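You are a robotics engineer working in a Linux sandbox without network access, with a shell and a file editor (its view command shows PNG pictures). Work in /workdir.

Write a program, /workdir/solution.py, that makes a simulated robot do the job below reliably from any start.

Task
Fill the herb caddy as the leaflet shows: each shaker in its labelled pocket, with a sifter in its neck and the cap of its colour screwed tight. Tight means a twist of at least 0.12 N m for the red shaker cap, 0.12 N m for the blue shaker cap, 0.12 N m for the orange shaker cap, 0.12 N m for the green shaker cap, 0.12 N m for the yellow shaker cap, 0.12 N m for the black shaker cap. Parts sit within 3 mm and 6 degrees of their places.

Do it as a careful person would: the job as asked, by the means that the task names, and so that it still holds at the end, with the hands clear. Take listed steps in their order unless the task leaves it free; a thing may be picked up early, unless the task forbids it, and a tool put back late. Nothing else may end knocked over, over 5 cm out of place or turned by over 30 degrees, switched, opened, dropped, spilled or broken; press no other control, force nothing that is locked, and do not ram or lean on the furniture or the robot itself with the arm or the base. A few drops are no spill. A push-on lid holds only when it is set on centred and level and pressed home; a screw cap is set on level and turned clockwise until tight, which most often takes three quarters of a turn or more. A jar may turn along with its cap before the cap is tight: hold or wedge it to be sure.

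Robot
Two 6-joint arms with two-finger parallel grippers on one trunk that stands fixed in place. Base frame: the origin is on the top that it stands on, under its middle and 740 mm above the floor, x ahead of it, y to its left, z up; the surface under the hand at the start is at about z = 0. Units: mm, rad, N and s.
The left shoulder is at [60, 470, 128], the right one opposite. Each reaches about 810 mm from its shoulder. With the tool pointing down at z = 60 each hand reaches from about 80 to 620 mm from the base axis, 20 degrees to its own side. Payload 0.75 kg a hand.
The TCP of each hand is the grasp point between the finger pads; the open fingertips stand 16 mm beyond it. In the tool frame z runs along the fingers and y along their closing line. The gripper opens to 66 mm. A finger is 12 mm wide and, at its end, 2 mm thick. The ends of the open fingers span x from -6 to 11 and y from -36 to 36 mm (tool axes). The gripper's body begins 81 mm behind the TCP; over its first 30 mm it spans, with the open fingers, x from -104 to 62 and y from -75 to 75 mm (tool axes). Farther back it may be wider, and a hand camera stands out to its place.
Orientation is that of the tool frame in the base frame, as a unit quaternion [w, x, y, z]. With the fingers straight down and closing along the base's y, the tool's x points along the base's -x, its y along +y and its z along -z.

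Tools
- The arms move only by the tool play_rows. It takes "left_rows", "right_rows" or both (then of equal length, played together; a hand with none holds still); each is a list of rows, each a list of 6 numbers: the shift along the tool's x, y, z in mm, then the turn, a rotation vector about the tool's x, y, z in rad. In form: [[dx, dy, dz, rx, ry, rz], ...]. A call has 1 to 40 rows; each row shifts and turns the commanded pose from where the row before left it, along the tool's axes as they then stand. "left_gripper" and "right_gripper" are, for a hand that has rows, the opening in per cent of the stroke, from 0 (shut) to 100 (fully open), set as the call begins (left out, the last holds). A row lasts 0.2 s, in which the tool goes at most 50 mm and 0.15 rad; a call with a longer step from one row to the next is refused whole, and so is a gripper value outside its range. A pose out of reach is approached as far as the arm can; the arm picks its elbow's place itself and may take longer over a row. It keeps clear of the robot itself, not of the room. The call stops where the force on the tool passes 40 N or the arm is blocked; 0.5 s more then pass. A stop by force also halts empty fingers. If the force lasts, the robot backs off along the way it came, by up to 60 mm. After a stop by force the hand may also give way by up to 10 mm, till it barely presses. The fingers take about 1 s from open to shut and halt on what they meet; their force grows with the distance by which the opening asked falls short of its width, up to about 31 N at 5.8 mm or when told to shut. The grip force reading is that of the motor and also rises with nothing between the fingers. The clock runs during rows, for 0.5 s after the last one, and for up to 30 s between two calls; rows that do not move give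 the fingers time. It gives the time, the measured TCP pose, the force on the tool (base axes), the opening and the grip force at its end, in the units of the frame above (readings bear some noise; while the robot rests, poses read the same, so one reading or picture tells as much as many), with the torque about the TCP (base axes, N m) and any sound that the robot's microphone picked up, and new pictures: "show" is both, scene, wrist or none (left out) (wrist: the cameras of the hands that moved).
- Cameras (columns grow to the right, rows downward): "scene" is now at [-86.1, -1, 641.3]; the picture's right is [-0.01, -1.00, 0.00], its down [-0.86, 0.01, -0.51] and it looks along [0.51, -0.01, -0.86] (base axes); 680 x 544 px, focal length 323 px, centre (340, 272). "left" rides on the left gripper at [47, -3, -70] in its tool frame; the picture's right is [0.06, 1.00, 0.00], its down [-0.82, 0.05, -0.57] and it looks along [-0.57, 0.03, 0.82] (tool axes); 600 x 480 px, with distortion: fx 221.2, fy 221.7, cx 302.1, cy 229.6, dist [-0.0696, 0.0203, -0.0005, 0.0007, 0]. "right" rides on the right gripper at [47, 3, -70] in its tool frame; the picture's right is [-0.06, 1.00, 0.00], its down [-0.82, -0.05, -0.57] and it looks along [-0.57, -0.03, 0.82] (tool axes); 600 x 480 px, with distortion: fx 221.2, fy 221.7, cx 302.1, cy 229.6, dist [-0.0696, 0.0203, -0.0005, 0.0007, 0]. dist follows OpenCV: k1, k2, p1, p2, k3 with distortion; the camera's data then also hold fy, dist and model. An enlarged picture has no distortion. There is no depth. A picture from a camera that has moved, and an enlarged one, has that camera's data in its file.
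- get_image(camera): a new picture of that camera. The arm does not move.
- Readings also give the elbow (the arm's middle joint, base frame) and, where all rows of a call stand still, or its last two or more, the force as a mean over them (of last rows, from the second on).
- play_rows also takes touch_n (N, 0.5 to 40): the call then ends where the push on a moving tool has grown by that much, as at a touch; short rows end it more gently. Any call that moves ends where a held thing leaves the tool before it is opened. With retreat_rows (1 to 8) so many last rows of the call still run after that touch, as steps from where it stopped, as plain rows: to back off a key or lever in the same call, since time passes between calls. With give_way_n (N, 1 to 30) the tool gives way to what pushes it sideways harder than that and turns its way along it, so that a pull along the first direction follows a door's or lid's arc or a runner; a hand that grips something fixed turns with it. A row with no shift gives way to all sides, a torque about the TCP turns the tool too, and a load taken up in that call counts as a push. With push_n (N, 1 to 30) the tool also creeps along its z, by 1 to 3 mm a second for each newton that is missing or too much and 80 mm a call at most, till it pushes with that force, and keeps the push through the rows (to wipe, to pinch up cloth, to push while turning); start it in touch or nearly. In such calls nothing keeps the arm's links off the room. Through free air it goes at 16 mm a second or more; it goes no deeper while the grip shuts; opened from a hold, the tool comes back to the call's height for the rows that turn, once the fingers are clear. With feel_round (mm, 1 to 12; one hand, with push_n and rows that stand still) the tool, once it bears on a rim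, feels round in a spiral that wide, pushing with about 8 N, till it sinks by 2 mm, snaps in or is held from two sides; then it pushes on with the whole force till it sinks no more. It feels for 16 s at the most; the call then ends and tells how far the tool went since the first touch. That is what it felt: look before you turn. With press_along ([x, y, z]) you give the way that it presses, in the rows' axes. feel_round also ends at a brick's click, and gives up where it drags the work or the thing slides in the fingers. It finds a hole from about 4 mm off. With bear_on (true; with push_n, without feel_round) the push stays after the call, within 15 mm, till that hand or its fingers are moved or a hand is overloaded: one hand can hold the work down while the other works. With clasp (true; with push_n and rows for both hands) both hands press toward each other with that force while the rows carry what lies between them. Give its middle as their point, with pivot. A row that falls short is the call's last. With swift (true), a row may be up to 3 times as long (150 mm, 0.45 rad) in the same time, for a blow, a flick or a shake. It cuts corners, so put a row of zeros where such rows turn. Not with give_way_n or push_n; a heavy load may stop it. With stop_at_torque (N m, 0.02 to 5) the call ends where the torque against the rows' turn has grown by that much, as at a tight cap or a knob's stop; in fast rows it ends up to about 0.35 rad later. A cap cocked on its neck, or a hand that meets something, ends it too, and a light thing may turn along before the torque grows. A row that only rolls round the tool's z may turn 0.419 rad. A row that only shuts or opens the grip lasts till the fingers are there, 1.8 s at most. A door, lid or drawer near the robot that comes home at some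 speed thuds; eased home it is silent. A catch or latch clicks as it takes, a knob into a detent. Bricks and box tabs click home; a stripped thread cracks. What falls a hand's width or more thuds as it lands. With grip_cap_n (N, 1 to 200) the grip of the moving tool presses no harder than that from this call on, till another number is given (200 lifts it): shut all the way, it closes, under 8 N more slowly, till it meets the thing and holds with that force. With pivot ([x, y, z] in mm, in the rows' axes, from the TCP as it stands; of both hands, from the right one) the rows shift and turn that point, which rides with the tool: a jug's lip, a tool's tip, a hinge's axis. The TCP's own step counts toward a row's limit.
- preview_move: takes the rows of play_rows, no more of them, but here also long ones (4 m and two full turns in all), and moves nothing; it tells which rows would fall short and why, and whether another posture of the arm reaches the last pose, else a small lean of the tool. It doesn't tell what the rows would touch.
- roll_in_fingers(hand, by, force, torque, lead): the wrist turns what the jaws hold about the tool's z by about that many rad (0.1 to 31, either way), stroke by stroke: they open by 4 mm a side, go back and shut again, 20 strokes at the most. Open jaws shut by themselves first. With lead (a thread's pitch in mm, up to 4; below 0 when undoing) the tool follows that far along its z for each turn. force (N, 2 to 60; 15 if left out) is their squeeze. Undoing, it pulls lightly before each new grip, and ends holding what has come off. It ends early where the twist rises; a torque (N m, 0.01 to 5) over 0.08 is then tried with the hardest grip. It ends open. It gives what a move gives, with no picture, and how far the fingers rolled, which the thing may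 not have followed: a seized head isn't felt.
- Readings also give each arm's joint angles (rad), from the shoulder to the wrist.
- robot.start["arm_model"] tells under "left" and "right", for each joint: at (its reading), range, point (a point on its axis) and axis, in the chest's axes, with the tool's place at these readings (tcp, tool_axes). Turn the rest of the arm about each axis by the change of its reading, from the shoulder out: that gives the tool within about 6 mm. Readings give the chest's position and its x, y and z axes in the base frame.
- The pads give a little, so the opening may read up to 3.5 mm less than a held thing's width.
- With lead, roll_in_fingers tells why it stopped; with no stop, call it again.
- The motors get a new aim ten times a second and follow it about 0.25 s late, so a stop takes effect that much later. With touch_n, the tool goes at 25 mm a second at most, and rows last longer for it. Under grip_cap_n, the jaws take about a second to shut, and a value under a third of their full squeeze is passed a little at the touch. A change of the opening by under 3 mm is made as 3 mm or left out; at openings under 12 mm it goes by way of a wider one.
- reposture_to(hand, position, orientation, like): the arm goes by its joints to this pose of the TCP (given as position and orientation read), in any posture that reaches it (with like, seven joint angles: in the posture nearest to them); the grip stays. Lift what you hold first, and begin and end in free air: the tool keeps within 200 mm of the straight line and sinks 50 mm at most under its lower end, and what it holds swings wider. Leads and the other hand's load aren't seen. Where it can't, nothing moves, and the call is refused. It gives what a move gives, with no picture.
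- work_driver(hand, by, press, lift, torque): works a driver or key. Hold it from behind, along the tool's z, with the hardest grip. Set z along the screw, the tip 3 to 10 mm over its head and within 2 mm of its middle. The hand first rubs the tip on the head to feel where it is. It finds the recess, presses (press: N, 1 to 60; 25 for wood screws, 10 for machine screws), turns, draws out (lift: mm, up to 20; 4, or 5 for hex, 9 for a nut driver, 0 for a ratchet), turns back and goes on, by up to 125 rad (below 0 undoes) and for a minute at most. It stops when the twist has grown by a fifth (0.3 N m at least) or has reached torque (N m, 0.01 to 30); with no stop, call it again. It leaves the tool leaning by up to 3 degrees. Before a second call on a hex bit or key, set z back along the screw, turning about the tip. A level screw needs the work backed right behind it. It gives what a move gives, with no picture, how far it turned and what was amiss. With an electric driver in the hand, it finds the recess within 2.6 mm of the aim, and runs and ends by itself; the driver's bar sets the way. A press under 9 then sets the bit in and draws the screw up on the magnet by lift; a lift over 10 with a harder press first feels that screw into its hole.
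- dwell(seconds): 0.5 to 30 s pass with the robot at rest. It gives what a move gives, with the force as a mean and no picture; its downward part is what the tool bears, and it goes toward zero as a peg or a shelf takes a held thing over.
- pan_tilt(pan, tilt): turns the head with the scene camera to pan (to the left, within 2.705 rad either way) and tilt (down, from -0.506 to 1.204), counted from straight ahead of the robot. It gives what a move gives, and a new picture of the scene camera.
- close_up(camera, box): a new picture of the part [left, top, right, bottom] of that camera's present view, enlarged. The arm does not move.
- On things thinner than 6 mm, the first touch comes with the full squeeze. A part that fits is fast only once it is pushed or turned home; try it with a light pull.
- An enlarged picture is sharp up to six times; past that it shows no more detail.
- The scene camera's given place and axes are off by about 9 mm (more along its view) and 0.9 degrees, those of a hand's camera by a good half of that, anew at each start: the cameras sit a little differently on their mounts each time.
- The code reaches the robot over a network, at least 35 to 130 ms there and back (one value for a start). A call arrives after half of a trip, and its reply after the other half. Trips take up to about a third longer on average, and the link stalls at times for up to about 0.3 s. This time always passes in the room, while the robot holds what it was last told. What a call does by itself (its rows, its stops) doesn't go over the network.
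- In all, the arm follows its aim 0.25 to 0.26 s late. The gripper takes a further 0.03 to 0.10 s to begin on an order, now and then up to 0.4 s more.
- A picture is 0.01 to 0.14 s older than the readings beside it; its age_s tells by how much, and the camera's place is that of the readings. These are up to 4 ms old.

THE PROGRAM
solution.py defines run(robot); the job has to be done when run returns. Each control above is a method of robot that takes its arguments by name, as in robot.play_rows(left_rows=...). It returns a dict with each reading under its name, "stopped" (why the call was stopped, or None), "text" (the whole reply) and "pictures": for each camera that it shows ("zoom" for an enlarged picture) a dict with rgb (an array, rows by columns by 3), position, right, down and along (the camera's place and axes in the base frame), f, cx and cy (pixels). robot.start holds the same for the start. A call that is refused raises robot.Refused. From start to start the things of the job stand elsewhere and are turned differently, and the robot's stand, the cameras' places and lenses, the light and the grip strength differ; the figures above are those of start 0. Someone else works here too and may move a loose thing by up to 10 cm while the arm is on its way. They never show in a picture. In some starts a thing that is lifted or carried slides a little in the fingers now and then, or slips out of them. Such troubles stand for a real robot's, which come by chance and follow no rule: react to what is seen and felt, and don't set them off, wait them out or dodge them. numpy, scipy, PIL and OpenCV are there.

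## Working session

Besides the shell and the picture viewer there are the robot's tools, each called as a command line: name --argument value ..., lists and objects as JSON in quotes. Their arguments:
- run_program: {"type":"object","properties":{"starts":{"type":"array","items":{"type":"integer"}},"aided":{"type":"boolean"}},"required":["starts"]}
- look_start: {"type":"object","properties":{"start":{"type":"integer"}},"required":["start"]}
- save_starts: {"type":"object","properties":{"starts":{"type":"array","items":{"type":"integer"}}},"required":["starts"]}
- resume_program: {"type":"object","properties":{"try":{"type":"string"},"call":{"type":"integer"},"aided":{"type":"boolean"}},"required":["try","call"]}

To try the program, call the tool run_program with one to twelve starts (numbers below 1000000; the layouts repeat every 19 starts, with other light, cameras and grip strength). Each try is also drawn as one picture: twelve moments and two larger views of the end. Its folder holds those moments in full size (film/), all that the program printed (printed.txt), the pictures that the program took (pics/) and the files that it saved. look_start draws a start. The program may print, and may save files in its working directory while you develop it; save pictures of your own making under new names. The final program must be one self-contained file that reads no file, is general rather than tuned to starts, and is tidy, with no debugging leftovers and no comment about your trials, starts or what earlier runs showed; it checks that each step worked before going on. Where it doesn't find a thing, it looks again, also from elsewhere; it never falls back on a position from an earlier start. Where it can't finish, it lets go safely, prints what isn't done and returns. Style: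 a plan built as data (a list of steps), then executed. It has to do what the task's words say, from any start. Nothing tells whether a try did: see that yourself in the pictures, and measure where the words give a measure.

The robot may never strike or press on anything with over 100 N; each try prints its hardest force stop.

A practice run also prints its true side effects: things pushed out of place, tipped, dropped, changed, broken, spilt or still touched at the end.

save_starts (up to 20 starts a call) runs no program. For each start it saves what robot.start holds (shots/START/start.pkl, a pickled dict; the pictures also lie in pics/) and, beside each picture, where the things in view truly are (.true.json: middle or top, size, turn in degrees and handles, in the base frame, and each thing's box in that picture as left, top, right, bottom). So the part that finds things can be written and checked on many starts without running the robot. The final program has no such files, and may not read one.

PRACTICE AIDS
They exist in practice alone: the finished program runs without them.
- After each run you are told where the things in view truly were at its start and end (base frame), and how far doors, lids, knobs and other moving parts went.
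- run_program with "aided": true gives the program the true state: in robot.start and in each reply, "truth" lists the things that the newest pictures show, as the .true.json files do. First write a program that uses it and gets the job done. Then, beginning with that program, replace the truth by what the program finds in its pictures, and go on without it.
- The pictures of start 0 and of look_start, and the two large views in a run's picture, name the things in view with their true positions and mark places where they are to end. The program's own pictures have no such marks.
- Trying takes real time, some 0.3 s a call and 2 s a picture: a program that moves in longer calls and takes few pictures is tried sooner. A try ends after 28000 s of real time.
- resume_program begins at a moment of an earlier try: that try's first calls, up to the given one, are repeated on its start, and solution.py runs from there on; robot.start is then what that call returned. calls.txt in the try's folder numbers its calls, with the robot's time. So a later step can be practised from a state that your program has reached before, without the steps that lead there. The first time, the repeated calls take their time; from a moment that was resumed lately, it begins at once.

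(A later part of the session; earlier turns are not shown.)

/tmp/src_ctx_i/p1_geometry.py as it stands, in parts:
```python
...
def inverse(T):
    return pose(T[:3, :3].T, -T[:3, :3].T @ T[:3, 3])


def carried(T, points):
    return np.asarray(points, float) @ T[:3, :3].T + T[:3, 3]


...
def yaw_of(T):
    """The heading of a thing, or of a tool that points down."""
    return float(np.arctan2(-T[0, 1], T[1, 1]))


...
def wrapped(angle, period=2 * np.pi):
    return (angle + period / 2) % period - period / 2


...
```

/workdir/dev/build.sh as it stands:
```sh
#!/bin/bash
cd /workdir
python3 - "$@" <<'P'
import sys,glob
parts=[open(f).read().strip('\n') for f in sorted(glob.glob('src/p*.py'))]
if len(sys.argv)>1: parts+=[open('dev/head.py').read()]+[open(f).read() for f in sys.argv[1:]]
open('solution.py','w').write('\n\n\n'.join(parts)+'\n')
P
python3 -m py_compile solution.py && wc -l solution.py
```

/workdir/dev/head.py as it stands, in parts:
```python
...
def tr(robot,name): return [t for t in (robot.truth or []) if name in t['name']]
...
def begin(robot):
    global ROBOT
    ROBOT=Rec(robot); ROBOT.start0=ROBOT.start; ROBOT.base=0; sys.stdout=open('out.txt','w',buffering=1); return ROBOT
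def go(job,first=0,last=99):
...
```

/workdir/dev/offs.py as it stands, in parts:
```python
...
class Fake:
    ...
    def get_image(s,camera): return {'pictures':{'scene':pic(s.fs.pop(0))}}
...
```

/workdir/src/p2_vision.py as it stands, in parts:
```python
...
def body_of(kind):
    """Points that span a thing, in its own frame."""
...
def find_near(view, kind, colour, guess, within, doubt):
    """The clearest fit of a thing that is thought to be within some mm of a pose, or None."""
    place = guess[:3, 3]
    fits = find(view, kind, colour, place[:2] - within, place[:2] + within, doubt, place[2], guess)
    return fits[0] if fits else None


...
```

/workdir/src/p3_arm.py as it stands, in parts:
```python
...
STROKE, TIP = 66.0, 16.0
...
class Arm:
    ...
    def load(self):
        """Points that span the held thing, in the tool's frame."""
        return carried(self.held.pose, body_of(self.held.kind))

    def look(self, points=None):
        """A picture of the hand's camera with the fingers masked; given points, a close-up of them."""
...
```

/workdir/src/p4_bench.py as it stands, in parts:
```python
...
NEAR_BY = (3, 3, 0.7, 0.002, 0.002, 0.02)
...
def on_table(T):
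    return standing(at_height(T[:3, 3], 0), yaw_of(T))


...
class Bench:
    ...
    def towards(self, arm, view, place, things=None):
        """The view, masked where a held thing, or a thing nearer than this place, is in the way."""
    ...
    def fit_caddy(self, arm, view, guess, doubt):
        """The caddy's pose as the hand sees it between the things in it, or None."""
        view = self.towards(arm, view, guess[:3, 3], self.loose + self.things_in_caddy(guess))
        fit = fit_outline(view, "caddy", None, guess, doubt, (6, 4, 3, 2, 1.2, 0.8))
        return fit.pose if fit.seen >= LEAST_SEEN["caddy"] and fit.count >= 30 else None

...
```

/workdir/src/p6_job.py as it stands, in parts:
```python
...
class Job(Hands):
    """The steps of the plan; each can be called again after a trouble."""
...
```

```bash
cd /workdir && sed -n 1,330p src/p2_vision.py
```

```text
# ------------------------------------------------------------------ pictures

TABLE_RGB = np.array([200.0, 175.0, 135.0])
# hue, its tolerance, least saturation
TINTS = {"red": (0, 10, 0.42), "orange": (25, 7, 0.58), "yellow": (51, 7, 0.55),
         "green": (128, 26, 0.25), "blue": (218, 16, 0.42)}


def hsv_of(rgb):
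    flat = np.ascontiguousarray(rgb, np.float32).reshape(1, -1, 3) / 255
    return np.moveaxis(cv2.cvtColor(flat, cv2.COLOR_RGB2HSV).reshape(np.shape(rgb)), -1, 0)


def likeness(kind, rgb):
    """How much each colour is of a kind, from 0 to 1."""
    if kind == "any":
        return np.ones(np.shape(rgb)[:-1])
    if kind.startswith("not "):
        return 1 - likeness(kind[4:], rgb)
    hue, saturation, value = hsv_of(rgb)

    def near(middle, tolerance):
        return ramp(-np.abs(wrapped(hue - middle, 360)), -1.6 * tolerance, -0.8 * tolerance)

    if kind == "black":
        return ramp(-value, -0.5, -0.4) * ramp(-saturation * value, -0.13, -0.09)
    if kind == "white":
        return ramp(-saturation, -0.25, -0.15) * ramp(value, 0.2, 0.3)
    if kind == "table":
        return np.maximum(likeness("wood", rgb), ramp(value, 0.86, 0.92) * ramp(-saturation, -0.3, -0.2))
    if kind == "wood":
        return (near(38, 11) * ramp(saturation, 0.13, 0.2) * ramp(-saturation, -0.72, -0.62)
                * ramp(value, 0.25, 0.35))
    middle, tolerance, least = TINTS[kind]
    return near(middle, tolerance) * ramp(saturation, least - 0.05, least + 0.08) * ramp(value, 0.1, 0.16)


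def meeting(inner, outer, within, beyond):
    """How well the colours on the two sides of an edge are of the kinds expected there.

    Three kinds are relative to the outer side: "dark", "bright", and "slate", which is darker or bluer.
    """
    if inner not in ("dark", "bright", "slate"):
        return likeness(inner, within) * likeness(outer, beyond)
    rise = np.log((beyond.mean(-1) + 8) / (within.mean(-1) + 8))
    if inner == "slate":
        warmth, outer_warmth = (np.log((rgb[..., 0] + 8) / (rgb[..., 2] + 8)) for rgb in (within, beyond))
        return ramp(rise + outer_warmth - warmth, 0.05, 0.3) * ramp(-warmth, -0.3, -0.15)
    return ramp(rise if inner == "dark" else -rise, 0.05, 0.3)


def balanced(rgb, gains=(1, 1, 1)):
    """A picture times its gains, in which overexposed wood and orange have their red back."""
    red, green, blue = np.moveaxis(np.asarray(rgb, np.float32) * np.asarray(gains, np.float32), -1, 0)
    hue = np.where(blue > 0.55 * green, 40, np.where(green - blue < 0.72 * (red - blue), 27, 60))
    restored = np.maximum(red, blue + (green - blue) * 60 / hue).astype(np.float32)
    return np.stack([np.where(rgb[..., 0] >= 244, restored, red), green, blue], -1)


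def balance_of(rgb):
    """The gains that give the wood in a picture its standard colour; None if little wood shows."""
    some = balanced(rgb[::4, ::4])
    hue, saturation, value = hsv_of(some)
    wood = (hue > 20) & (hue < 70) & (saturation > 0.1) & (saturation < 0.55) & (value > 0.3) & (some[..., 1] < 250)
    return TABLE_RGB / np.median(some[wood], 0) if wood.mean() > 0.06 else None


def camera_pose(picture):
    u, _, v = np.linalg.svd(np.array([picture["right"], picture["down"], picture["along"]], float).T)
    return pose(u @ v, picture["position"])


class View:
    """A colour-balanced picture, its camera's pose, and a mask of what is known to be in the way."""

    def __init__(self, picture, camera, gains):
        self.image = balanced(picture["rgb"], gains)
        glare = ramp(picture["rgb"].min(2, keepdims=True).astype(np.float32), 205, 240)
        self.image += glare * (self.image.max(2, keepdims=True) - self.image)
        self.focal = np.array([picture["f"], picture.get("fy", picture["f"])], float)
        self.centre = np.array([picture["cx"], picture["cy"]], float) - 0.5
        self.distortion = picture.get("dist")
        self.camera = camera
        self.size = np.array(self.image.shape[1::-1])
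        self.clear = np.ones(self.image.shape[:2], np.float32)
        self.maps = {}

    def pixels_of(self, local):
        """Pixels of points given in the camera's frame."""
        flat = local[..., :2] / np.maximum(local[..., 2:], 1.0)
        if self.distortion is not None:
            k1, k2, p1, p2, k3 = self.distortion
            x, y = np.moveaxis(np.clip(flat, -4, 4), -1, 0)
            r2 = np.minimum(x * x + y * y, 4.5)
            k = 1 + r2 * (k1 + r2 * (k2 + r2 * k3))
            flat = np.stack([x * k + 2 * p1 * x * y + p2 * (r2 + 2 * x * x),
                             y * k + p1 * (r2 + 2 * y * y) + 2 * p2 * x * y], -1)
        return np.clip(flat * self.focal + self.centre, -20000, 20000)

    def pixels(self, points):
        return self.pixels_of(carried(inverse(self.camera), points))

    def sample(self, pixels, image=None):
        image = self.image if image is None else image
        flat = pixels.reshape(-1, 2).astype(np.float32)
        rows = np.vstack([flat, np.zeros((512 - len(flat) % 512, 2), np.float32)]).reshape(-1, 512, 2)
        values = cv2.remap(image, rows, None, cv2.INTER_LINEAR, borderMode=cv2.BORDER_CONSTANT)
        return values.reshape((-1,) + image.shape[2:])[:len(flat)].reshape(pixels.shape[:-1] + image.shape[2:])

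    def share(self, kind, points):
        """How much the picture shows this kind of colour at each point."""
        if kind not in self.maps:
            self.maps[kind] = likeness(kind, cv2.GaussianBlur(self.image, (0, 0), 0.7)).astype(np.float32)
        pixels = self.pixels(points)
        return self.sample(pixels, self.maps[kind]) * self.sample(pixels, self.clear)

    def shows(self, points):
        return self.sample(self.pixels(points), self.clear) > 0.99

    def without(self, bodies):
        """The same view with convex bodies, each given by points, masked."""
        view = copy.copy(self)
        view.clear = self.clear.copy()
        for points in bodies:
            local = carried(inverse(self.camera), points)
            if local[:, 2].min() > 3:
                hull = cv2.convexHull(np.round(self.pixels_of(local)).astype(np.int32))
                cv2.fillConvexPoly(view.clear, hull, 0)
                cv2.polylines(view.clear, [hull], True, 0, 5)
        return view

    def box_round(self, points):
        """The part of the picture that holds these points, as close_up takes it."""
        pixels = self.pixels(points).reshape(-1, 2)
        low, high = np.clip(pixels.min(0), 0, self.size - 20), np.clip(pixels.max(0), 20, self.size)
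        return [int(low[0]), int(low[1]), int(np.ceil(high[0])), int(np.ceil(high[1]))]


# ------------------------------------------------------------------ outlines

# Points on an edge, its direction there, a direction to its outer side, the colours on both sides,
# and how many pixels from the edge these are read at least.
Edge = namedtuple("Edge", "points along out inner outer margin", defaults=[1.5])


def circle(radius, z, count=40):
    out = heading(np.arange(count) * 2 * np.pi / count)
    return radius * out + z * UP, out


def rounded_square(half, corner, z):
    """Points round a square with round corners, and their outward normals."""
    straight = half - corner
    bend = heading(np.radians([15, 35, 55, 75]))
    side = np.array([[half, y, 0] for y in np.linspace(-straight, straight, 11)])
    points = np.vstack([side, [straight, straight, 0] + corner * bend])
    out = np.vstack([np.tile([1.0, 0, 0], (len(side), 1)), bend])
    quarters = [turn(k * np.pi / 2 * UP).T for k in range(4)]
    return np.vstack([points @ q for q in quarters]) + z * UP, np.vstack([out @ q for q in quarters])


def facing(points, out, eye):
    """The cosine between a wall's normal and the way to the eye."""
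    way = eye - points
    return np.sum(out * way, 1) / np.linalg.norm(way, axis=1)


def flanks(points, out, eye, heights, inner, outer):
    """The two upright edges along which a wall of this cross-section ends for the eye."""
    across = np.cross(UP, eye) / max(np.hypot(*eye[:2]), 1e-6)
    way = points[:, :2] - eye[:2]
    angle = np.arctan2(way @ across[:2], way @ -eye[:2] / max(np.hypot(*eye[:2]), 1e-6))
    if np.ptp(angle) > 2.2:
        return []
    ends = [angle.argmin(), angle.argmax()]
    return [Edge(at_height(points[i], 0) + np.outer(heights, UP), np.tile(UP, (len(heights), 1)),
                 np.tile(out[i], (len(heights), 1)), inner, outer) for i in ends]


def caddy_outline(eye, colour=None):
    edges = []
    for name, pocket in POCKETS.items():
        rim = ([(x, s * LABEL_HALF[1], 0, s) for s in (-1, 1) for x in np.linspace(-26, 26, 14)]
               + [(s * LABEL_HALF[0], y, s, 0) for s in (-1, 1) for y in np.linspace(-6, 6, 6)])
        rim = np.array(rim, float)
        out = at_height(rim[:, 2:], 0)
        edges.append(Edge(at_height(rim[:, :2] + pocket + LABEL_SHIFT, CADDY_TOP),
                          np.cross(UP, out), out, name, "wood", 2.0))
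    return edges


def shaker_outline(eye, colour):
    """The band's edges where it faces the eye, and the herbs: their top from above, their foot from the side."""
    side_on = eye[2] - HERB_TOP < 0.6 * np.hypot(*eye[:2])
    sides = ("slate" if side_on else "dark", "bright") if colour == "black" else (colour, "not " + colour)
    points, out = rounded_square(SHAKER_HALF, SHAKER_CORNER, 0)
    along = np.cross(UP, out)
    edges = flanks(points, out, eye, np.linspace(BAND[0] + 3, BAND[1] - 3, 8), *sides)
    for z, way in zip(BAND, (-UP, UP)):
        seen = facing(points + z * UP, out, eye) > 0.1
        edges.append(Edge(points[seen] + z * UP, along[seen], np.tile(way, (seen.sum(), 1)), *sides))
    if side_on:
        points = rounded_square(HERB_HALF, HERB_CORNER, HERB_FOOT)[0]
        seen = facing(points, out, eye) * np.sign(eye[2] - HERB_FOOT) > 0.1
        sides = sides if colour == "black" else ("any", "any")
        return [*edges, *flanks(points, out, eye, np.linspace(HERB_FOOT + 3, BAND[0] - 3, 6), *sides),
                Edge(points[seen], along[seen], np.tile(-UP, (seen.sum(), 1)), *sides)]
    seen = np.abs(facing(points + BAND[1] * UP, out, eye) + 0.14) < 0.14
    edges.append(Edge(points[seen] + BAND[1] * UP, along[seen], out[seen], "dark", "bright"))
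    points, out = rounded_square(HERB_HALF, HERB_CORNER, HERB_TOP)
    seen = facing(points, out, eye) > -0.25
    return edges + [Edge(points[seen], along[seen], out[seen], "bright", "dark")]


def ring(radius, z, count, seen, rise, inner, outer):
    """The part of a circle that `seen` picks by its points and normals; `rise` tips its outer side up."""
    points, out = circle(radius, z, count)
    picked = seen(points, out)
    return Edge(points[picked], np.cross(UP, out[picked]), out[picked] + rise * UP, inner, outer)


def rim_outline(eye, radius, top, bevel, inner, outer, count):
    """A disc's bevelled rim: its silhouette, and the bevel's lower edge where the wall faces the eye."""
    if eye[2] < top:
        return [ring(radius - bevel / 2, top - bevel / 4, count,
                     lambda *wall: facing(*wall, eye) > 0.05, 1, inner, outer)]
    rim, out = circle(radius, top - bevel, count)
    near = facing(rim, out, eye)
    rim += np.where(facing(rim, out + UP, eye)[:, None] < 0, bevel * (UP - out), 0)
    return [Edge(rim[seen], np.cross(UP, out[seen]), way[seen], inner, beyond)
            for seen, way, beyond in ((near < 0, out, outer), (near > 0.08, out - UP, "any"))]


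def underside_outline(eye, radius, z, count, inner, outer):
    """The silhouette of a disc's lower edge."""
    side = np.sign(eye[2] - z)
    return ring(radius, z, count, lambda *wall: side * facing(*wall, eye) > 0.05, -1, inner, outer)


def mouth_outline(eye, radius, count):
    """The edge between a hollow's shadow and the bright rim round it, if the eye looks into it."""
    return ring(radius, 0, count, lambda points, out: points[:, 2] > eye[2], 0, "dark", "bright")


def sifter_outline(eye, colour=None):
    points, out = circle(HOLE_RADIUS, SIFTER_TOP - PLATE * (eye[2] < SIFTER_TOP), 10)
    points = (np.vstack([np.zeros(3), circle(HOLE_RING, 0, 6)[0]])[:, None] + points).reshape(-1, 3)
    out = np.tile(out, (7, 1))
    edges = rim_outline(eye, SIFTER_RADIUS, SIFTER_TOP, SIFTER_BEVEL, "white", "any", 32)
    if eye[2] - SIFTER_TOP > 0.4 * np.hypot(*eye[:2]):
        return [Edge(points, np.cross(UP, out), out, "any", "white"), *edges]
    at_mouth = points + (eye - points) * points[:, 2:] / np.maximum(points[:, 2:] - eye[2], 1)
    seen = apart(at_mouth, np.zeros(2)) < PLUG_BORE - 1
    for radius, heights in ((SIFTER_RADIUS, np.linspace(7, 12.5, 5)), (PLUG_RADIUS, np.linspace(1.5, 5, 3))):
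        edges += flanks(*circle(radius, 0, 72), eye, heights, "white", "any")
    return [Edge(points[seen], np.cross(UP, out[seen]), out[seen], "any", "white"), *edges,
            underside_outline(eye, SIFTER_RADIUS, PLUG_TOP, 32, "white", "any"),
            underside_outline(eye, PLUG_RADIUS, 0, 32, "white", "any"), mouth_outline(eye, PLUG_BORE, 32)]


def cap_outline(eye, colour):
    """A cap is glossy: at its foot any colour will do, and from close by a black one is merely dark."""
    sides = ("dark", "bright") if colour == "black" and np.linalg.norm(eye) < 125 else (colour, "not " + colour)
    return [*flanks(*circle(CAP_RADIUS, 0, 72), eye, np.linspace(3, CAP_TOP - 4, 6), *sides),
            underside_outline(eye, CAP_RADIUS, 0.9, 72, "any", "any" if sides[0] == "dark" else sides[1]),
            mouth_outline(eye, CAP_BORE, 48), *rim_outline(eye, CAP_RADIUS, CAP_TOP, CAP_BEVEL, *sides, 72)]


Kind = namedtuple("Kind", "outline top width symmetry")
KINDS = {"caddy": Kind(caddy_outline, CADDY_TOP, 2 * CADDY_HALF[0], 2 * np.pi),
         "shaker": Kind(shaker_outline, SHAKER_TOP, 2 * SHAKER_HALF, np.pi / 2),
         "sifter": Kind(sifter_outline, SIFTER_TOP, 2 * SIFTER_RADIUS, np.pi / 3),
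         "cap": Kind(cap_outline, CAP_TOP, 2 * CAP_RADIUS, None)}


def body_of(kind):
    """Points that span a thing, in its own frame."""
    if kind == "caddy":
        return np.vstack([at_height(grid([-1, 1], [-1, 1]).reshape(-1, 2) * CADDY_HALF, z) for z in (0, CADDY_TOP)])
    if kind == "shaker":
        return np.vstack([rounded_square(SHAKER_HALF, SHAKER_CORNER, z)[0] for z in (0, 64)]
                         + [circle(18, SHAKER_TOP, 16)[0]])
    if kind == "sifter":
        rings = (PLUG_RADIUS, 0), (SIFTER_RADIUS, PLUG_TOP), (SIFTER_RADIUS, SIFTER_TOP)
        return np.vstack([circle(radius, z, 24)[0] for radius, z in rings])
    return np.vstack([circle(CAP_RADIUS, z, 24)[0] for z in (0, CAP_TOP)])


# ------------------------------------------------------------------ fitting an outline

# seen: the share of the edge points in view that were found; count: how many that is;
# firmness: the information that the picture gave on a nudge of the pose.
Fit = namedtuple("Fit", "pose seen count firmness")


def trace(view, T, edge, reach):
    """Looks across an edge, `reach` mm to each side, for where its two colours meet."""
    points = carried(T, edge.points)
    here = view.pixels(points)
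    along = view.pixels(points + 0.1 * edge.along @ T[:3, :3].T) - here
    normal = along[:, ::-1] * [1, -1] / (np.linalg.norm(along, axis=1, keepdims=True) + 1e-9)
    normal *= np.sign(np.sum(normal * (view.pixels(points + 0.1 * edge.out @ T[:3, :3].T) - here), 1))[:, None]
    scale = view.focal[0] / max(np.mean(carried(inverse(view.camera), points)[:, 2]), 20.0)
    span = max(reach * scale, 1.5)
    step = max(0.5, span / 24)
    side = int(np.ceil(max(edge.margin, 0.45 * scale) / step))
    half = int(np.ceil(span / step))
    offsets = step * np.arange(-half - side - 2, half + side + 3)
    across = here[:, None] + offsets[None, :, None] * normal[:, None]
    colours, clear = view.sample(across), view.sample(across, view.clear) > 0.99
    change = np.linalg.norm(np.gradient(colours, axis=1), axis=2)
    at = np.arange(side + 2, len(offsets) - side - 2)
    merit = (meeting(edge.inner, edge.outer, colours[:, at - side], colours[:, at + side])
             * clear[:, at - side] * clear[:, at + side]
             * (change[:, at] >= change[:, at - 1]) * (change[:, at] >= change[:, at + 1]))
    jump = np.linalg.norm(colours[:, at + side] - colours[:, at - side], axis=2)
    score = merit * np.minimum(jump, 50) * (1 - 0.5 * (offsets[at] / (span + step)) ** 2)
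    best, rows = score.argmax(1), np.arange(len(points))
    peak = at[best][:, None] + np.arange(-2, 3)
    weight = change[rows[:, None], peak] ** 2 + 1e-6
    offset = np.sum(weight * offsets[peak], 1) / weight.sum(1)
    found = (merit[rows, best] > 0.25) & (jump[rows, best] > (6 if edge.inner == "slate" else 10))
    middle = len(offsets) // 2
    visible = clear[:, middle - side] & clear[:, middle + side]
    return here + offset[:, None] * normal, normal, found, visible, np.full(len(points), scale)


def fit_outline(view, kind, colour, guess, doubt, reaches, frame=None):
    """Fits a thing's pose to its edges, looking for them ever nearer to where they are expected.
```

```bash
cd /workdir && sed -n 330,649p src/p2_vision.py; cat dev/y3.py; ls runs/062_start310/pics | tail -5; ls runs/062_start310/pics | wc -l
```

```text
    doubt gives how far the pose may lie from the guess, as a nudge in a given frame or else in the thing's own.
    """
    own = np.eye(4) if frame is None else inverse(frame) @ guess
    scaled = np.block([[own[:3, :3], np.cross(own[:3, 3], own[:3, :3].T).T], [np.zeros((3, 3)), own[:3, :3]]])
    scaled /= np.asarray(doubt, float)[:, None]
    T, prior = guess, scaled.T @ scaled
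    for reach in reaches:
        edges = KINDS[kind].outline(carried(inverse(T), view.camera[:3, 3]), colour)
        traces = [(edge.points,) + trace(view, T, edge, reach) for edge in edges if len(edge.points)]
        points, target, normal, found, visible, scale = (np.concatenate(part) for part in zip(*traces))
        if found.sum() < 8:
            return Fit(guess, 0.0, 0, np.zeros((6, 6)))

        def misses(at):
            return np.sum((target - view.pixels(carried(at, points))) * normal, 1)

        for _ in range(3):
            miss = misses(T)
            steps = np.diag([0.02] * 3 + [0.0004] * 3)
            slope = np.stack([(miss - misses(T @ nudge(step))) / step.sum() for step in steps], 1)
            noise = np.maximum(0.4, 0.12 * scale)
            spread = max(1.0, 1.2 * np.median(np.abs(miss / noise)[found]))
            weight = found / (1 + (miss / noise / spread / 2.5) ** 2) ** 2 / (noise * spread) ** 2
            weight *= min(1.0, 40 / found.sum())
            firmness = slope.T @ (slope * weight[:, None])
            pull = prior @ nudge_of(inverse(guess) @ T)
            T = T @ nudge(np.linalg.solve(firmness + prior, slope.T @ (weight * miss) - pull))
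    good = found & (np.abs(misses(T)) < np.maximum(0.9, 0.45 * scale))
    return Fit(T, good.sum() / max(visible.sum(), good.sum(), 1), int(good.sum()), firmness)


# ------------------------------------------------------------------ finding things

def peaks(score, places, least, spacing, most):
    """The indices of the best scores that lie at least `spacing` apart."""
    order = np.argsort(-score, axis=None)[:4000]
    order = order[score.ravel()[order] > least]
    flat, chosen = places.reshape(-1, places.shape[-1]), []
    while len(order) and len(chosen) < most:
        chosen.append(order[0])
        order = order[np.hypot(*(flat[order, :2] - flat[order[0], :2]).T) > spacing]
    return chosen


def spot_caddy(view, colour, low, high, foot):
    """Rough poses of the caddy: where labels of the right colours lie in bare wood."""
    cell, border = 2, 70
    places = grid(np.arange(low[0] - cell * border, high[0] + cell * border, cell),
                  np.arange(low[1] - cell * border, high[1] + cell * border, cell))
    top = at_height(places, foot + CADDY_TOP)
    maps = {kind: cv2.blur(view.share(kind, top), (3, 3)) for kind in (*POCKETS, "wood")}
    inner = places[border:-border, border:-border]

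    def layer(kind, offset):
        i, j = border + np.round(offset / cell).astype(int)
        return maps[kind][i:i + inner.shape[0], j:j + inner.shape[1]]

    yaws = np.radians(np.arange(0, 360, 4))
    scores = []
    for yaw in yaws:
        rotation, score = turn(yaw * UP)[:2, :2], 0
        for name, pocket in POCKETS.items():
            for x in (-22, 0, 22):
                middle = pocket + LABEL_SHIFT + [x, 0]
                ink = sum(layer(name, rotation @ (middle + [0, y])) for y in (-5, 5))
                wood = np.minimum(*(layer("wood", rotation @ (middle + [0, y])) for y in (-11, 11)))
                score = score + ink * (0.2 + wood)
        scores.append(score)
    best, score = np.argmax(scores, 0), np.max(scores, 0)
    return [standing(at_height(inner.reshape(-1, 2)[i], foot), yaws[best.ravel()[i]])
            for i in peaks(score, inner, max(2.0, 0.6 * score.max()), 30, 3)]


def spot_shaker(view, colour, low, high, foot):
    """Rough poses of a shaker: where its band shows on the faces that are turned to the camera."""
    places = at_height(grid(np.arange(low[0], high[0], 3), np.arange(low[1], high[1], 3)).reshape(-1, 2), foot)
    way = view.camera[:3, 3] - places
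    front = places + SHAKER_HALF * heading(np.arctan2(way[:, 1], way[:, 0]))
    places = places[sum(view.share(colour, front + z * UP) for z in (BAND[0] + 4, BAND[1] - 4)) > 1]
    if not len(places):
        return []
    yaws = np.radians(np.arange(0, 90, 10))
    points, out = (part[::2] for part in rounded_square(SHAKER_HALF, SHAKER_CORNER, 0))
    herbs = 0.5 if colour == "black" else -1
    layers = ((BAND[0] - 4, herbs), (BAND[0] + 3, 1), (BAND[1] - 3, 1), (BAND[1] + 5, herbs))
    scores = []
    for yaw in yaws:
        wall, normal = (part @ turn(yaw * UP).T for part in (points, out))
        wall = places[:, None] + wall
        way = view.camera[:3, 3] - wall - np.mean(BAND) * UP
        slant = np.sum(way * normal, 2) / np.linalg.norm(way, axis=2)
        front, behind = ramp(slant, 0.05, 0.4), slant < 0.1
        band = sum(weight * view.share(colour, wall + z * UP) for z, weight in layers)
        beyond = 1 - view.share("not " + colour, wall + 4 * normal + BAND[1] * UP)
        scores.append(np.sum(band * front, 1) / (front.sum(1) + 1) / (2 + max(2 * herbs, 0))
                      - np.sum(beyond * behind, 1) / (behind.sum(1) + 1))
    best, score = np.argmax(scores, 0), np.max(scores, 0)
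    return [standing(places[i], yaws[best[i]] + twist)
            for i in peaks(score, places, 0.2, 6, 8) for twist in (0, np.pi / 4)]


def spot_sifter(view, colour, low, high, foot):
    """Rough poses of sifters: where the pattern of holes shows in white."""
    cell, half = 0.7, 17
    places = grid(np.arange(low[0] - 12, high[0] + 12, cell), np.arange(low[1] - 12, high[1] + 12, cell))
    points = at_height(places, foot + SIFTER_TOP)
    rgb = cv2.GaussianBlur(view.sample(view.pixels(points)), (0, 0), 0.6)
    plate = cv2.medianBlur(np.clip(0.8 * rgb, 0, 255).astype(np.uint8), 13)
    spots = np.minimum(np.linalg.norm(0.8 * rgb - plate, axis=2), 40).astype(np.float32)
    patch = grid(*[cell * np.arange(-half, half + 1)] * 2)
    yaws = np.radians(np.arange(0, 60, 7.5))
    scores = []
    for yaw in yaws:
        holes = np.vstack([np.zeros(3), HOLE_RING * heading(yaw + np.arange(6) * np.pi / 3)])[:, :2]
        pattern = 1 - ramp(np.linalg.norm(patch[:, :, None] - holes, axis=3).min(2), 1.3, 3.0)
        scores.append(cv2.matchTemplate(spots, pattern.astype(np.float32), cv2.TM_CCOEFF_NORMED))
    inner = np.s_[half:-half, half:-half]
    white = cv2.blur(view.share("white", points), (2 * half, 2 * half))[inner]
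    best, score = np.argmax(scores, 0), np.max(scores, 0) * ramp(white, 0.3, 0.55)
    return [standing(at_height(places[inner].reshape(-1, 2)[i], foot), yaws[best.ravel()[i]])
            for i in peaks(score, places[inner], 0.5, 25, 12)]


def spot_cap(view, colour, low, high, foot):
    """Rough poses of a cap: where a disc of its colour ends on the side away from the camera."""
    places = at_height(grid(np.arange(low[0], high[0], 2), np.arange(low[1], high[1], 2)).reshape(-1, 2), foot)
    places = places[view.share(colour, places + CAP_TOP * UP) > 0.5]
    if not len(places):
        return []
    disc = np.vstack([circle(18, CAP_TOP, 16)[0], circle(9, CAP_TOP, 6)[0]])
    away = places - view.camera[:3, 3]
    beyond = 26 * heading(np.arctan2(away[:, 1], away[:, 0])[:, None] + np.radians(np.arange(-100, 101, 20)))
    score = (view.share(colour, places[:, None] + disc).mean(1)
             - view.share(colour, places[:, None] + beyond + CAP_TOP * UP).mean(1))
    return [standing(places[i]) for i in peaks(score, places, 0.5, 25, 4)]


SPOTTERS = {"caddy": spot_caddy, "shaker": spot_shaker, "sifter": spot_sifter, "cap": spot_cap}
LEAST_SEEN = {"caddy": 0.45, "shaker": 0.48, "sifter": 0.6, "cap": 0.45}
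CLEARLY_SEEN = {"shaker": 0.62, "sifter": 0.85, "cap": 0.8}
# A thing that slants by more than this has fallen over.
LEANING = 0.45


def find(view, kind, colour, low, high, doubt, foot=2.0, guess=None):
    """Fits of the things of this kind that stand between two corners, the clearest first.

    A guess is tried as well, and gives the height and the tilt that the fits are drawn to.
    """
    reaches = (1.5, 1.2, 1, 0.8) if kind == "sifter" else (5, 4, 3, 2, 1.2, 0.8)
    roughs = [] if guess is not None and slant_of(guess) > LEANING else SPOTTERS[kind](view, colour, low, high, foot)
    if guess is not None:
        roughs = [guess] + [like(guess, rough, KINDS[kind].symmetry) for rough in roughs]
    fits = [fit_outline(view, kind, colour, rough, doubt, reaches) for rough in roughs]
    return sorted((fit for fit in fits if fit.seen >= LEAST_SEEN[kind] and fit.count >= 20), key=clarity, reverse=True)


def clarity(fit):
    return fit.seen * np.sqrt(fit.count)


def backing(fit):
    return fit.seen * fit.count


def likelihood(fit):
    """A fit's backing, raised if the thing stands or lies flat."""
    return backing(fit) * (1.2 if abs(wrapped(slant_of(fit.pose), np.pi / 2)) < 0.16 else 1)


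def like(guess, rough, symmetry):
    """The guess, moved to a rough place and turned to the nearest match of its heading."""
    twist = wrapped(yaw_of(rough) - yaw_of(guess), symmetry) if symmetry else 0.0
    return pose(guess[:3, :3] @ turn(twist * UP), at_height(rough[:3, 3], guess[2, 3]))


def find_near(view, kind, colour, guess, within, doubt):
    """The clearest fit of a thing that is thought to be within some mm of a pose, or None."""
    place = guess[:3, 3]
    fits = find(view, kind, colour, place[:2] - within, place[:2] + within, doubt, place[2], guess)
    return fits[0] if fits else None


# ------------------------------------------------------------------ things that have fallen over

# The slants, in degrees, at which a fallen thing is sought.
SLANTS = {"shaker": (15, 30, 50, 70, 90, 110), "sifter": (25, 55, 90, 125, 155, 180),
          "cap": (25, 55, 90, 125, 155, 180)}


def middle_of(kind, T):
    return carried(T, KINDS[kind].top / 2 * UP)


def bottom_of(kind, T):
    return carried(T, body_of(kind))[:, 2].min()


def resting(kind, rotation, place, floor):
    """The pose of a thing, so turned, with its middle over a place and its lowest point on a floor."""
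    T = pose(rotation)
    return pose(rotation, at_height(place - middle_of(kind, T), floor - bottom_of(kind, T)))


def agreement(view, kind, colour, T, shifts):
    """How well the picture shows a thing's outline at this pose, for each of some shifts."""
    scores = []
    for edge in KINDS[kind].outline(carried(inverse(T), view.camera[:3, 3]), colour):
        within, beyond = (view.pixels(carried(T, edge.points + side * edge.out) + shifts[:, None]) for side in (-2, 2))
        if len(edge.points):
            within, beyond, clear = view.sample(within), view.sample(beyond), view.sample(within, view.clear)
            jump = ramp(np.linalg.norm(within - beyond, axis=2), 10, 40)
            scores.append(clear * jump * meeting(edge.inner, edge.outer, within, beyond))
    return np.hstack(scores).mean(1)


def level_shifts(within, step):
    return at_height(grid(*[np.arange(-within, within + 0.1, step)] * 2).reshape(-1, 2), 0)


def likeliest(view, kind, colour, roughs, shifts, count):
    """The rough poses that agree best with the picture, each at its best shift."""
    scores = np.array([agreement(view, kind, colour, T, shifts) for T in roughs])
    return [shifted(roughs[k], shifts[scores[k].argmax()]) for k in np.argsort(-scores.max(1))[:count]]


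def tipped(kind, T, angles):
    """A thing's pose, tipped about its middle to eight sides by each of these angles."""
    return [T @ about(KINDS[kind].top / 2 * UP, turn(angle * side))
            for angle in angles for side in heading(np.arange(8) * np.pi / 4)]


def find_tipped(view, kind, colour, guess, within, doubt):
    """As find_near; but where that is not clear, it tries shifts of the guess, then also tips a disc to each side."""
    best = find_near(view, kind, colour, guess, within, doubt)
    shifts, groups = level_shifts(within, min(within / 6, 2)), [([guess], doubt)]
    if kind != "shaker":
        groups.append((tipped(kind, guess, [0.17, 0.34, 0.51]), (3, 3, 3, 0.1, 0.1, 0.15)))
    for roughs, leeway in groups:
        if best is None or best.seen < CLEARLY_SEEN[kind]:
            fit = max((fit_outline(view, kind, colour, rough, leeway, (2.5, 2, 1.5, 1.2, 1, 0.8))
                       for rough in likeliest(view, kind, colour, roughs, shifts, 8)), key=backing)
            if fit.seen >= CLEARLY_SEEN[kind] and backing(fit) > (20 if best is None else 1.1 * backing(best)):
                best = fit
    return best


def find_held(view, kind, colour, guess, tool, trust):
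    """The fit of a thing that is centred between the pads, or None.

    It counts as having slid or swung there only if that fits `trust` times as well as the guess.
    """
    best = fit_outline(view, kind, colour, guess, (2, 1, 2, 0.015, 0.01, 0.1), (3, 2.5, 2, 1.5, 1.2, 1, 0.8), tool)
    swung = [about(tool[:3, 3], turn(pitch * tool[:3, 1])) @ guess for pitch in np.arange(-0.64, 0.65, 0.08)]
    slides = grid(np.arange(-10, 11, 2), np.arange(-10, 21, 2)).reshape(-1, 2) @ tool[:3, [0, 2]].T
    other = max((fit_outline(view, kind, colour, rough, (3, 1, 3, 0.015, 0.05, 0.1), (2, 1.5, 1.2, 1, 0.8), tool)
                 for rough in likeliest(view, kind, colour, swung, slides, 8)), key=backing)
    best = other if backing(other) > trust * backing(best) else best
    return best if best.seen >= LEAST_SEEN[kind] and best.count >= 20 else None


def right_way_round(view, T):
    """A lying shaker's pose, or that pose turned end for end: its herbs reach on from the band to its foot."""
    front = heading(bearing(carried(inverse(T), view.camera[:3, 3])))

    def colours(offsets):
        spots = grid(np.arange(-12, 13, 2), np.mean(BAND) + np.asarray(offsets)).reshape(-1, 2)
        points = carried(T, 16 * front + spots[:, :1] * np.cross(UP, front) + spots[:, 1:] * UP)
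        return np.log(view.sample(view.pixels(points)) + 10)

    def herb_share(side):
        change = colours(side * np.arange(26, 34)) - np.median(colours([-18, -16, 16, 18]), 0)
        return np.mean(ramp(-np.linalg.norm(3 * change - 2 * change.mean(1, keepdims=True), axis=1), -0.4, -0.1))

    return T if herb_share(-1) > herb_share(1) else T @ about(np.mean(BAND) * UP, turn([np.pi, 0, 0]))


def right_way_up(view, T):
    """A cap's pose, or that pose turned over: from above, its hollow is darker than the rim round it."""
    over = about(CAP_TOP / 2 * UP, turn([np.pi, 0, 0]))
    upright = T if T[2, 2] > 0 else T @ over
    rim, inside = (view.sample(view.pixels(carried(upright, circle(radius, CAP_TOP)[0]))).mean(-1) + 8
                   for radius in (CAP_BORE + 0.7, CAP_BORE - 2.5))
    return upright @ over if np.median(rim / inside) > 1.2 else upright


def is_filled(view, colour, T):
    """Whether a cap's outline is filled with its colour, as a label's is not."""
    points = carried(T, np.vstack([circle(radius, z, 12)[0] for radius in (9, 18) for z in (3, CAP_TOP - 3)]))
    return view.share(colour, points).sum() > 0.4 * view.shows(points).sum()


def find_fallen(view, kind, colour, low, high, doubt, foot=2.0, guess=None):
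    """Fits of things of this kind that lie or lean between two corners, or near a guess; the likeliest first."""
    places = at_height(grid(np.arange(low[0], high[0], 3), np.arange(low[1], high[1], 3)), foot + KINDS[kind].top / 2)
    blots = cv2.blur(view.share(colour or "white", places), (9, 9))
    if kind == "sifter":
        grey = np.log(view.sample(view.pixels(places)).mean(-1) + 10)
        blots *= ramp(cv2.blur(np.abs(cv2.Laplacian(grey, -1)), (7, 7)), 0.0, 0.4)
    groups = [] if guess is None else [[guess], tipped(kind, guess, [0.17])]
    for place in places.reshape(-1, 3)[peaks(blots, places, 0.3, 25, 8)]:
        for slant in np.radians(SLANTS[kind]):
            yaws = np.radians(np.arange(0, 360 if np.sin(slant) > 0.1 else 60, 15))
            spins = np.arange(4 if kind == "shaker" and slant < 1 else 1) * np.pi / 8
            groups.append([resting(kind, turn(yaw * UP) @ turn([0, slant, 0]) @ turn(spin * UP), place, foot)
                           for yaw in yaws for spin in spins])

    def fits_of(roughs, shifts):
        for rough in likeliest(view, kind, colour, roughs, shifts, 3):
            T = fit_outline(view, kind, colour, rough, doubt, (3, 2.5, 2)).pose
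            T = right_way_round(view, T) if kind == "shaker" and slant_of(T) > 0.9 else T
            yield fit_outline(view, kind, colour, T, doubt, (2, 1.5, 1.2, 0.8))

    fits = [fit for roughs in groups for fit in fits_of(roughs, level_shifts(15, 2.5))]
    for best in sorted(fits, key=backing)[-2:]:
        fits += [fit for rough in tipped(kind, best.pose, [0.17]) for fit in fits_of([rough], level_shifts(3, 1.5))]
    fits = [fit for fit in fits if fit.seen >= 0.58 and fit.count >= 40]
    return sorted((fit for fit in fits if kind != "cap" or is_filled(view, colour, fit.pose)),
                  key=likelihood, reverse=True)
def run(robot):
    robot=begin(robot); job=Job(robot); done=set()
    def fumble(arm,w):
        s=arm.side
        ROBOT.play_rows(**{s+'_rows':[STILL],s+'_gripper':100*w/66})
        ROBOT.play_rows(**{s+'_rows':[STILL],s+'_gripper':0})
        print('  FORCED slide')
    ra=Arm.regain_aim
    def regain_aim(arm):
        if arm.held and arm.held[:2] in (('shaker','orange'),('shaker','green'),('shaker','black'),('cap','red')) and arm.held[:2] not in done:
            done.add(arm.held[:2]); fumble(arm,46 if arm.held.kind=='shaker' else 48)
        ra(arm)
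    Arm.regain_aim=regain_aim
    li=Hands.lift
    def lift(self,arm,g):
        r=li(self,arm,g); print('    lift',g.kind,g.colour,r,ps(arm.held.pose)); return r
    Hands.lift=lift
    go(job)
991_right.png
992_zoom.json
992_zoom.png
993_zoom.json
993_zoom.png
482
```

```bash
cd /workdir && python3 - <<'P'
import json,glob
f=sorted(glob.glob('shots/0/*scene*.true.json'))
print(f)
d=json.load(open(f[0]))
print(json.dumps(d)[:1800])
P
sed -n 1,60p src/p1_geometry.py; ls dev
```

```text
[]
"""Fills the herb caddy as its leaflet shows: shakers, then sifters, then caps.

Lengths are in mm and angles in rad.  A pose is a 4 x 4 matrix.  The world frame is the
base frame as the scene camera sees it; both arms are calibrated to it on the caddy's labels.
"""
import copy
from collections import deque, namedtuple
from contextlib import suppress

import cv2
import numpy as np
from scipy.optimize import least_squares
from scipy.spatial.transform import Rotation

# ------------------------------------------------------------------ the things

# The leaflet's view from above: each pocket's middle in the caddy's frame.
POCKETS = {"green": (-76, 48), "red": (0, 48), "orange": (76, 48),
           "yellow": (-76, -34), "black": (0, -34), "blue": (76, -34)}
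CADDY_HALF, CADDY_TOP, POCKET_FLOOR = np.array([120.0, 85.0]), 34.0, 12.0
LABEL_HALF, LABEL_SHIFT = np.array([28.0, 8.0]), np.array([0.0, -37.6])
SHAKER_HALF, SHAKER_TOP, SHAKER_CORNER, BAND = 21.15, 74.0, 7.2, (26.4, 52.4)
HERB_HALF, HERB_CORNER, HERB_FOOT, HERB_TOP = 18.6, 7.5, 4.5, 55.4
SIFTER_RADIUS, SIFTER_TOP, SIFTER_BEVEL = 17.8, 14.0, 1.1
HOLE_RADIUS, HOLE_RING, PLATE, PLUG_RADIUS, PLUG_BORE, PLUG_TOP = 2.0, 8.43, 2.0, 14.0, 12.4, 6.0
CAP_RADIUS, CAP_BORE, CAP_TOP, CAP_BEVEL, THREAD_PITCH = 21.9, 19.5, 22.4, 1.5, 4.0
# How high a sifter's foot stands in its shaker, which is also where a cap meets the thread; and a tight cap's.
NECK, SCREWED_DOWN = 68.0, 63.0


class Trouble(Exception):
    """A step cannot be finished."""


# ------------------------------------------------------------------ geometry

UP = np.array([0.0, 0.0, 1.0])
DOWN = np.diag([-1.0, 1.0, -1.0])


def turn(vector):
    return Rotation.from_rotvec(vector).as_matrix()


def turn_of(rotation):
    return Rotation.from_matrix(rotation).as_rotvec()


def pose(rotation=None, place=(0, 0, 0)):
    T = np.eye(4)
    if rotation is not None:
        T[:3, :3] = rotation
    T[:3, 3] = place
    return T


def inverse(T):
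    return pose(T[:3, :3].T, -T[:3, :3].T @ T[:3, 3])


a1.py
a2.py
a3.py
a4.py
a5.py
a6.py
a7.py
a8.py
build.sh
cal.pkl
chk.py
cmpb.py
d1.py
d2.py
d3.py
d4.py
d5.py
d6.py
d7.py
e1.py
e10.py
e11.py
e12.py
e13.py
e14.py
e15.py
e16.py
e17.py
e18.py
e19.py
e2.py
e20.py
e21.py
e3.py
e4.py
e5.py
e6.py
e7.py
e8.py
e9.py
f1.py
f2.py
fb.py
fb2.py
fc.py
fill.py
full.py
fv.py
fx.py
g1.py
g2.py
g3.py
g4.py
g5.py
g6.py
h1.py
h2.py
h3.py
h4.py
h5.py
h6.py
h7.py
h8.py
h9.py
hd.py
head.py
ht.py
ht2.py
hv.py
j1.py
j2.py
j3.py
j4.py
j5.py
j6.py
jl.py
k1.py
m1.py
m2.py
m3.py
m4.py
m5.py
mont.py
offs.py
ol.py
pr.py
pv.py
rep.py
s1.py
s2.py
slides.py
sub.py
sum.sh
t1.py
t10.py
t11.py
t12.py
t13.py
t14.py
t15.py
t16.py
t2.py
t3.py
t4.py
t5.py
t6.py
t7.py
t8.py
t9.py
tw.py
tw2.py
ud.py
v0.py
va.py
vr.py
vr2.py
x0.py
x1.py
y1.py
y2.py
y3.pyTraceback (most recent call last):
  File "<stdin>", line 4, in <module>
IndexError: list index out of range
```

```bash
cd /workdir && ls shots | head -3; f=$(find shots -name '*scene*.true.json' | head -1); echo $f; python3 -c "
import json,sys
d=json.load(open('$f')); print(json.dumps(d)[:1500])"; cat dev/tw2.py | head -40
```

```text
0
1
10
shots/3/pics/000_scene.true.json
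{"time_s": 0.0, "things": [{"name": "bamboo herb caddy", "centre": [358.0, -83.0, 17.0], "size": [240.0, 170.0, 34.0], "yaw": 158.0, "tilt": 0, "foot_top_z": [0.0, 34.0], "box": [323, 169, 424, 274]}, {"name": "garlic shaker", "centre": [456.0, 301.0, 41.0], "size": [42.0, 42.0, 74.0], "yaw": -95.0, "tilt": 0, "foot_top_z": [4.0, 78.0], "box": [200, 166, 228, 200]}, {"name": "white sifter", "centre": [310.0, 302.0, 11.0], "size": [36.0, 36.0, 14.0], "yaw": -90.0, "tilt": 0, "foot_top_z": [4.0, 18.0], "box": [199, 233, 216, 248]}, {"name": "oregano shaker", "centre": [456.0, 229.0, 41.0], "size": [42.0, 42.0, 74.0], "yaw": -86.0, "tilt": 0, "foot_top_z": [4.0, 78.0], "box": [232, 166, 256, 200]}, {"name": "white sifter", "centre": [310.0, 230.0, 11.0], "size": [36.0, 36.0, 14.0], "yaw": -90.0, "tilt": 0, "foot_top_z": [4.0, 18.0], "box": [231, 233, 248, 248]}, {"name": "salt shaker", "centre": [455.0, 157.0, 41.0], "size": [42.0, 42.0, 74.0], "yaw": -82.0, "tilt": 0, "foot_top_z": [4.0, 78.0], "box": [263, 166, 285, 197]}, {"name": "white sifter", "centre": [309.0, 158.0, 11.0], "size": [36.0, 36.0, 14.0], "yaw": -90.0, "tilt": 0, "foot_top_z": [4.0, 18.0], "box": [263, 232, 279, 247]}, {"name": "chilli shaker", "centre": [456.0, -284.0, 41.0], "size": [42.0, 42.0, 74.0], "yaw": -97.0, "tilt": 0, "foot_top_z": [4.0, 78.0], "box": [443, 160, 469, 194]}, {"name": "white sifter", "centre": [310.0, -280.0, 11.0], "size": [36.0, 36.0, 14.0], "yaw": -92.0, "tilt": 0, "foot_top_z": [
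import sys,glob,re,numpy as np
d=glob.glob('runs/%s_start%s'%tuple(sys.argv[1].split(':')))[0]
M={int(l.split()[0]):l for l in open(d+'/moves.txt') if l.split()[0].isdigit()}
for l in open(d+'/out.txt'):
    if l.startswith('STEP') and 'screw' in l: print(l.strip())
    m=re.match(r"    twist \('(\w+)', '(.*)'\) #(\d+)-(\d+)",l)
    if m:
        s=[]
        for n in range(int(m[3]),int(m[4])+1):
            if n in M and ' play ' in M[n] and 'gripper\': 100' not in M[n]:
                s.append('%s%.2f:%.2f%s'%('S' if 'stop_at' in M[n] else '',float(re.search(r'q7 (\S+)',M[n])[1]),float(re.search(r'Mz (\S+)',M[n])[1]),'!' if 'stopped' in M[n] else ''))
        print('  ',m[1],' '.join(s[:-1]))
```

```bash
cd /workdir && cat > dev/z1.py <<'P'
NAMES=dict(yellow='garlic',green='oregano',blue='salt',red='chilli',black='pepper',orange='seasoning')
def true_turn(colour,camera='scene'):
    ROBOT.get_image(camera=camera)
    c=tr(ROBOT,'caddy'); s=tr(ROBOT,NAMES[colour]+' shaker'); k=tr(ROBOT,colour+' shaker cap')
    if not c or not s: return None
    return (s[0]['yaw']-c[0]['yaw']+45)%90-45, c[0]['yaw'], k and k[0]['yaw']
def run(robot):
    robot=begin(robot); job=Job(robot); cur=[None]
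    tw=Job.twist
    def twist(self,arm,colour):
        cur[0]=colour
        print('  YAW',colour,'before',true_turn(colour,arm.side),'%.3f'%arm.wrist)
        tw(self,arm,colour)
        print('  YAW',colour,'after',true_turn(colour,arm.side),'%.3f'%arm.wrist)
        if colour in self.tight:
            t=true_turn(colour,arm.side)
            caddy=self.fit_caddy(arm,arm.look(),on_table(self.caddy),NEAR_BY); caddy=self.caddy if caddy is None else caddy
            shaker=caddy@self.seated['shaker',colour]
            view=self.towards(arm,arm.look(carried(shaker,1.2*body_of('shaker'))),shaker[:3,3])
            fit=find_near(view,'shaker',colour,shaker,2,(1.5,1.5,.5,.004,.004,.15))
            print('  EST',colour,t,fit and ('%.1f'%np.degrees(wrapped(yaw_of(inverse(caddy)@fit.pose),np.pi/2)),'%.2f'%fit.seen,fit.count))
            pickle.dump(dict(colour=colour,true=t,caddy=caddy,shaker=shaker,view={**view.__dict__,'maps':{},'image':view.image.clip(0,255).astype('u1'),'clear':view.clear.astype('u1')}),open('sq_%s.pkl'%colour,'wb'))
    Job.twist=twist
    nu=Job.nip_up
    def nip_up(self,arm):
        r=nu(self,arm)
        if r:
            w,t=arm.wrist,arm.twist
            print('  YAW',cur[0],'tight',true_turn(cur[0],arm.side),'%.3f'%w,'twist %.2f'%t)
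        return r
    Job.nip_up=nip_up
    lg=Job.let_go
    def let_go(self,arm,by=13):
        if by==STROKE and cur[0] in self.tight: print('  YAW',cur[0],'back',true_turn(cur[0],arm.side),'%.3f'%arm.wrist,'twist %.2f'%arm.twist)
        lg(self,arm,by)
    Job.let_go=let_go
    go(job)
P
dev/build.sh dev/z1.py
```

```text
2376 solution.py
```

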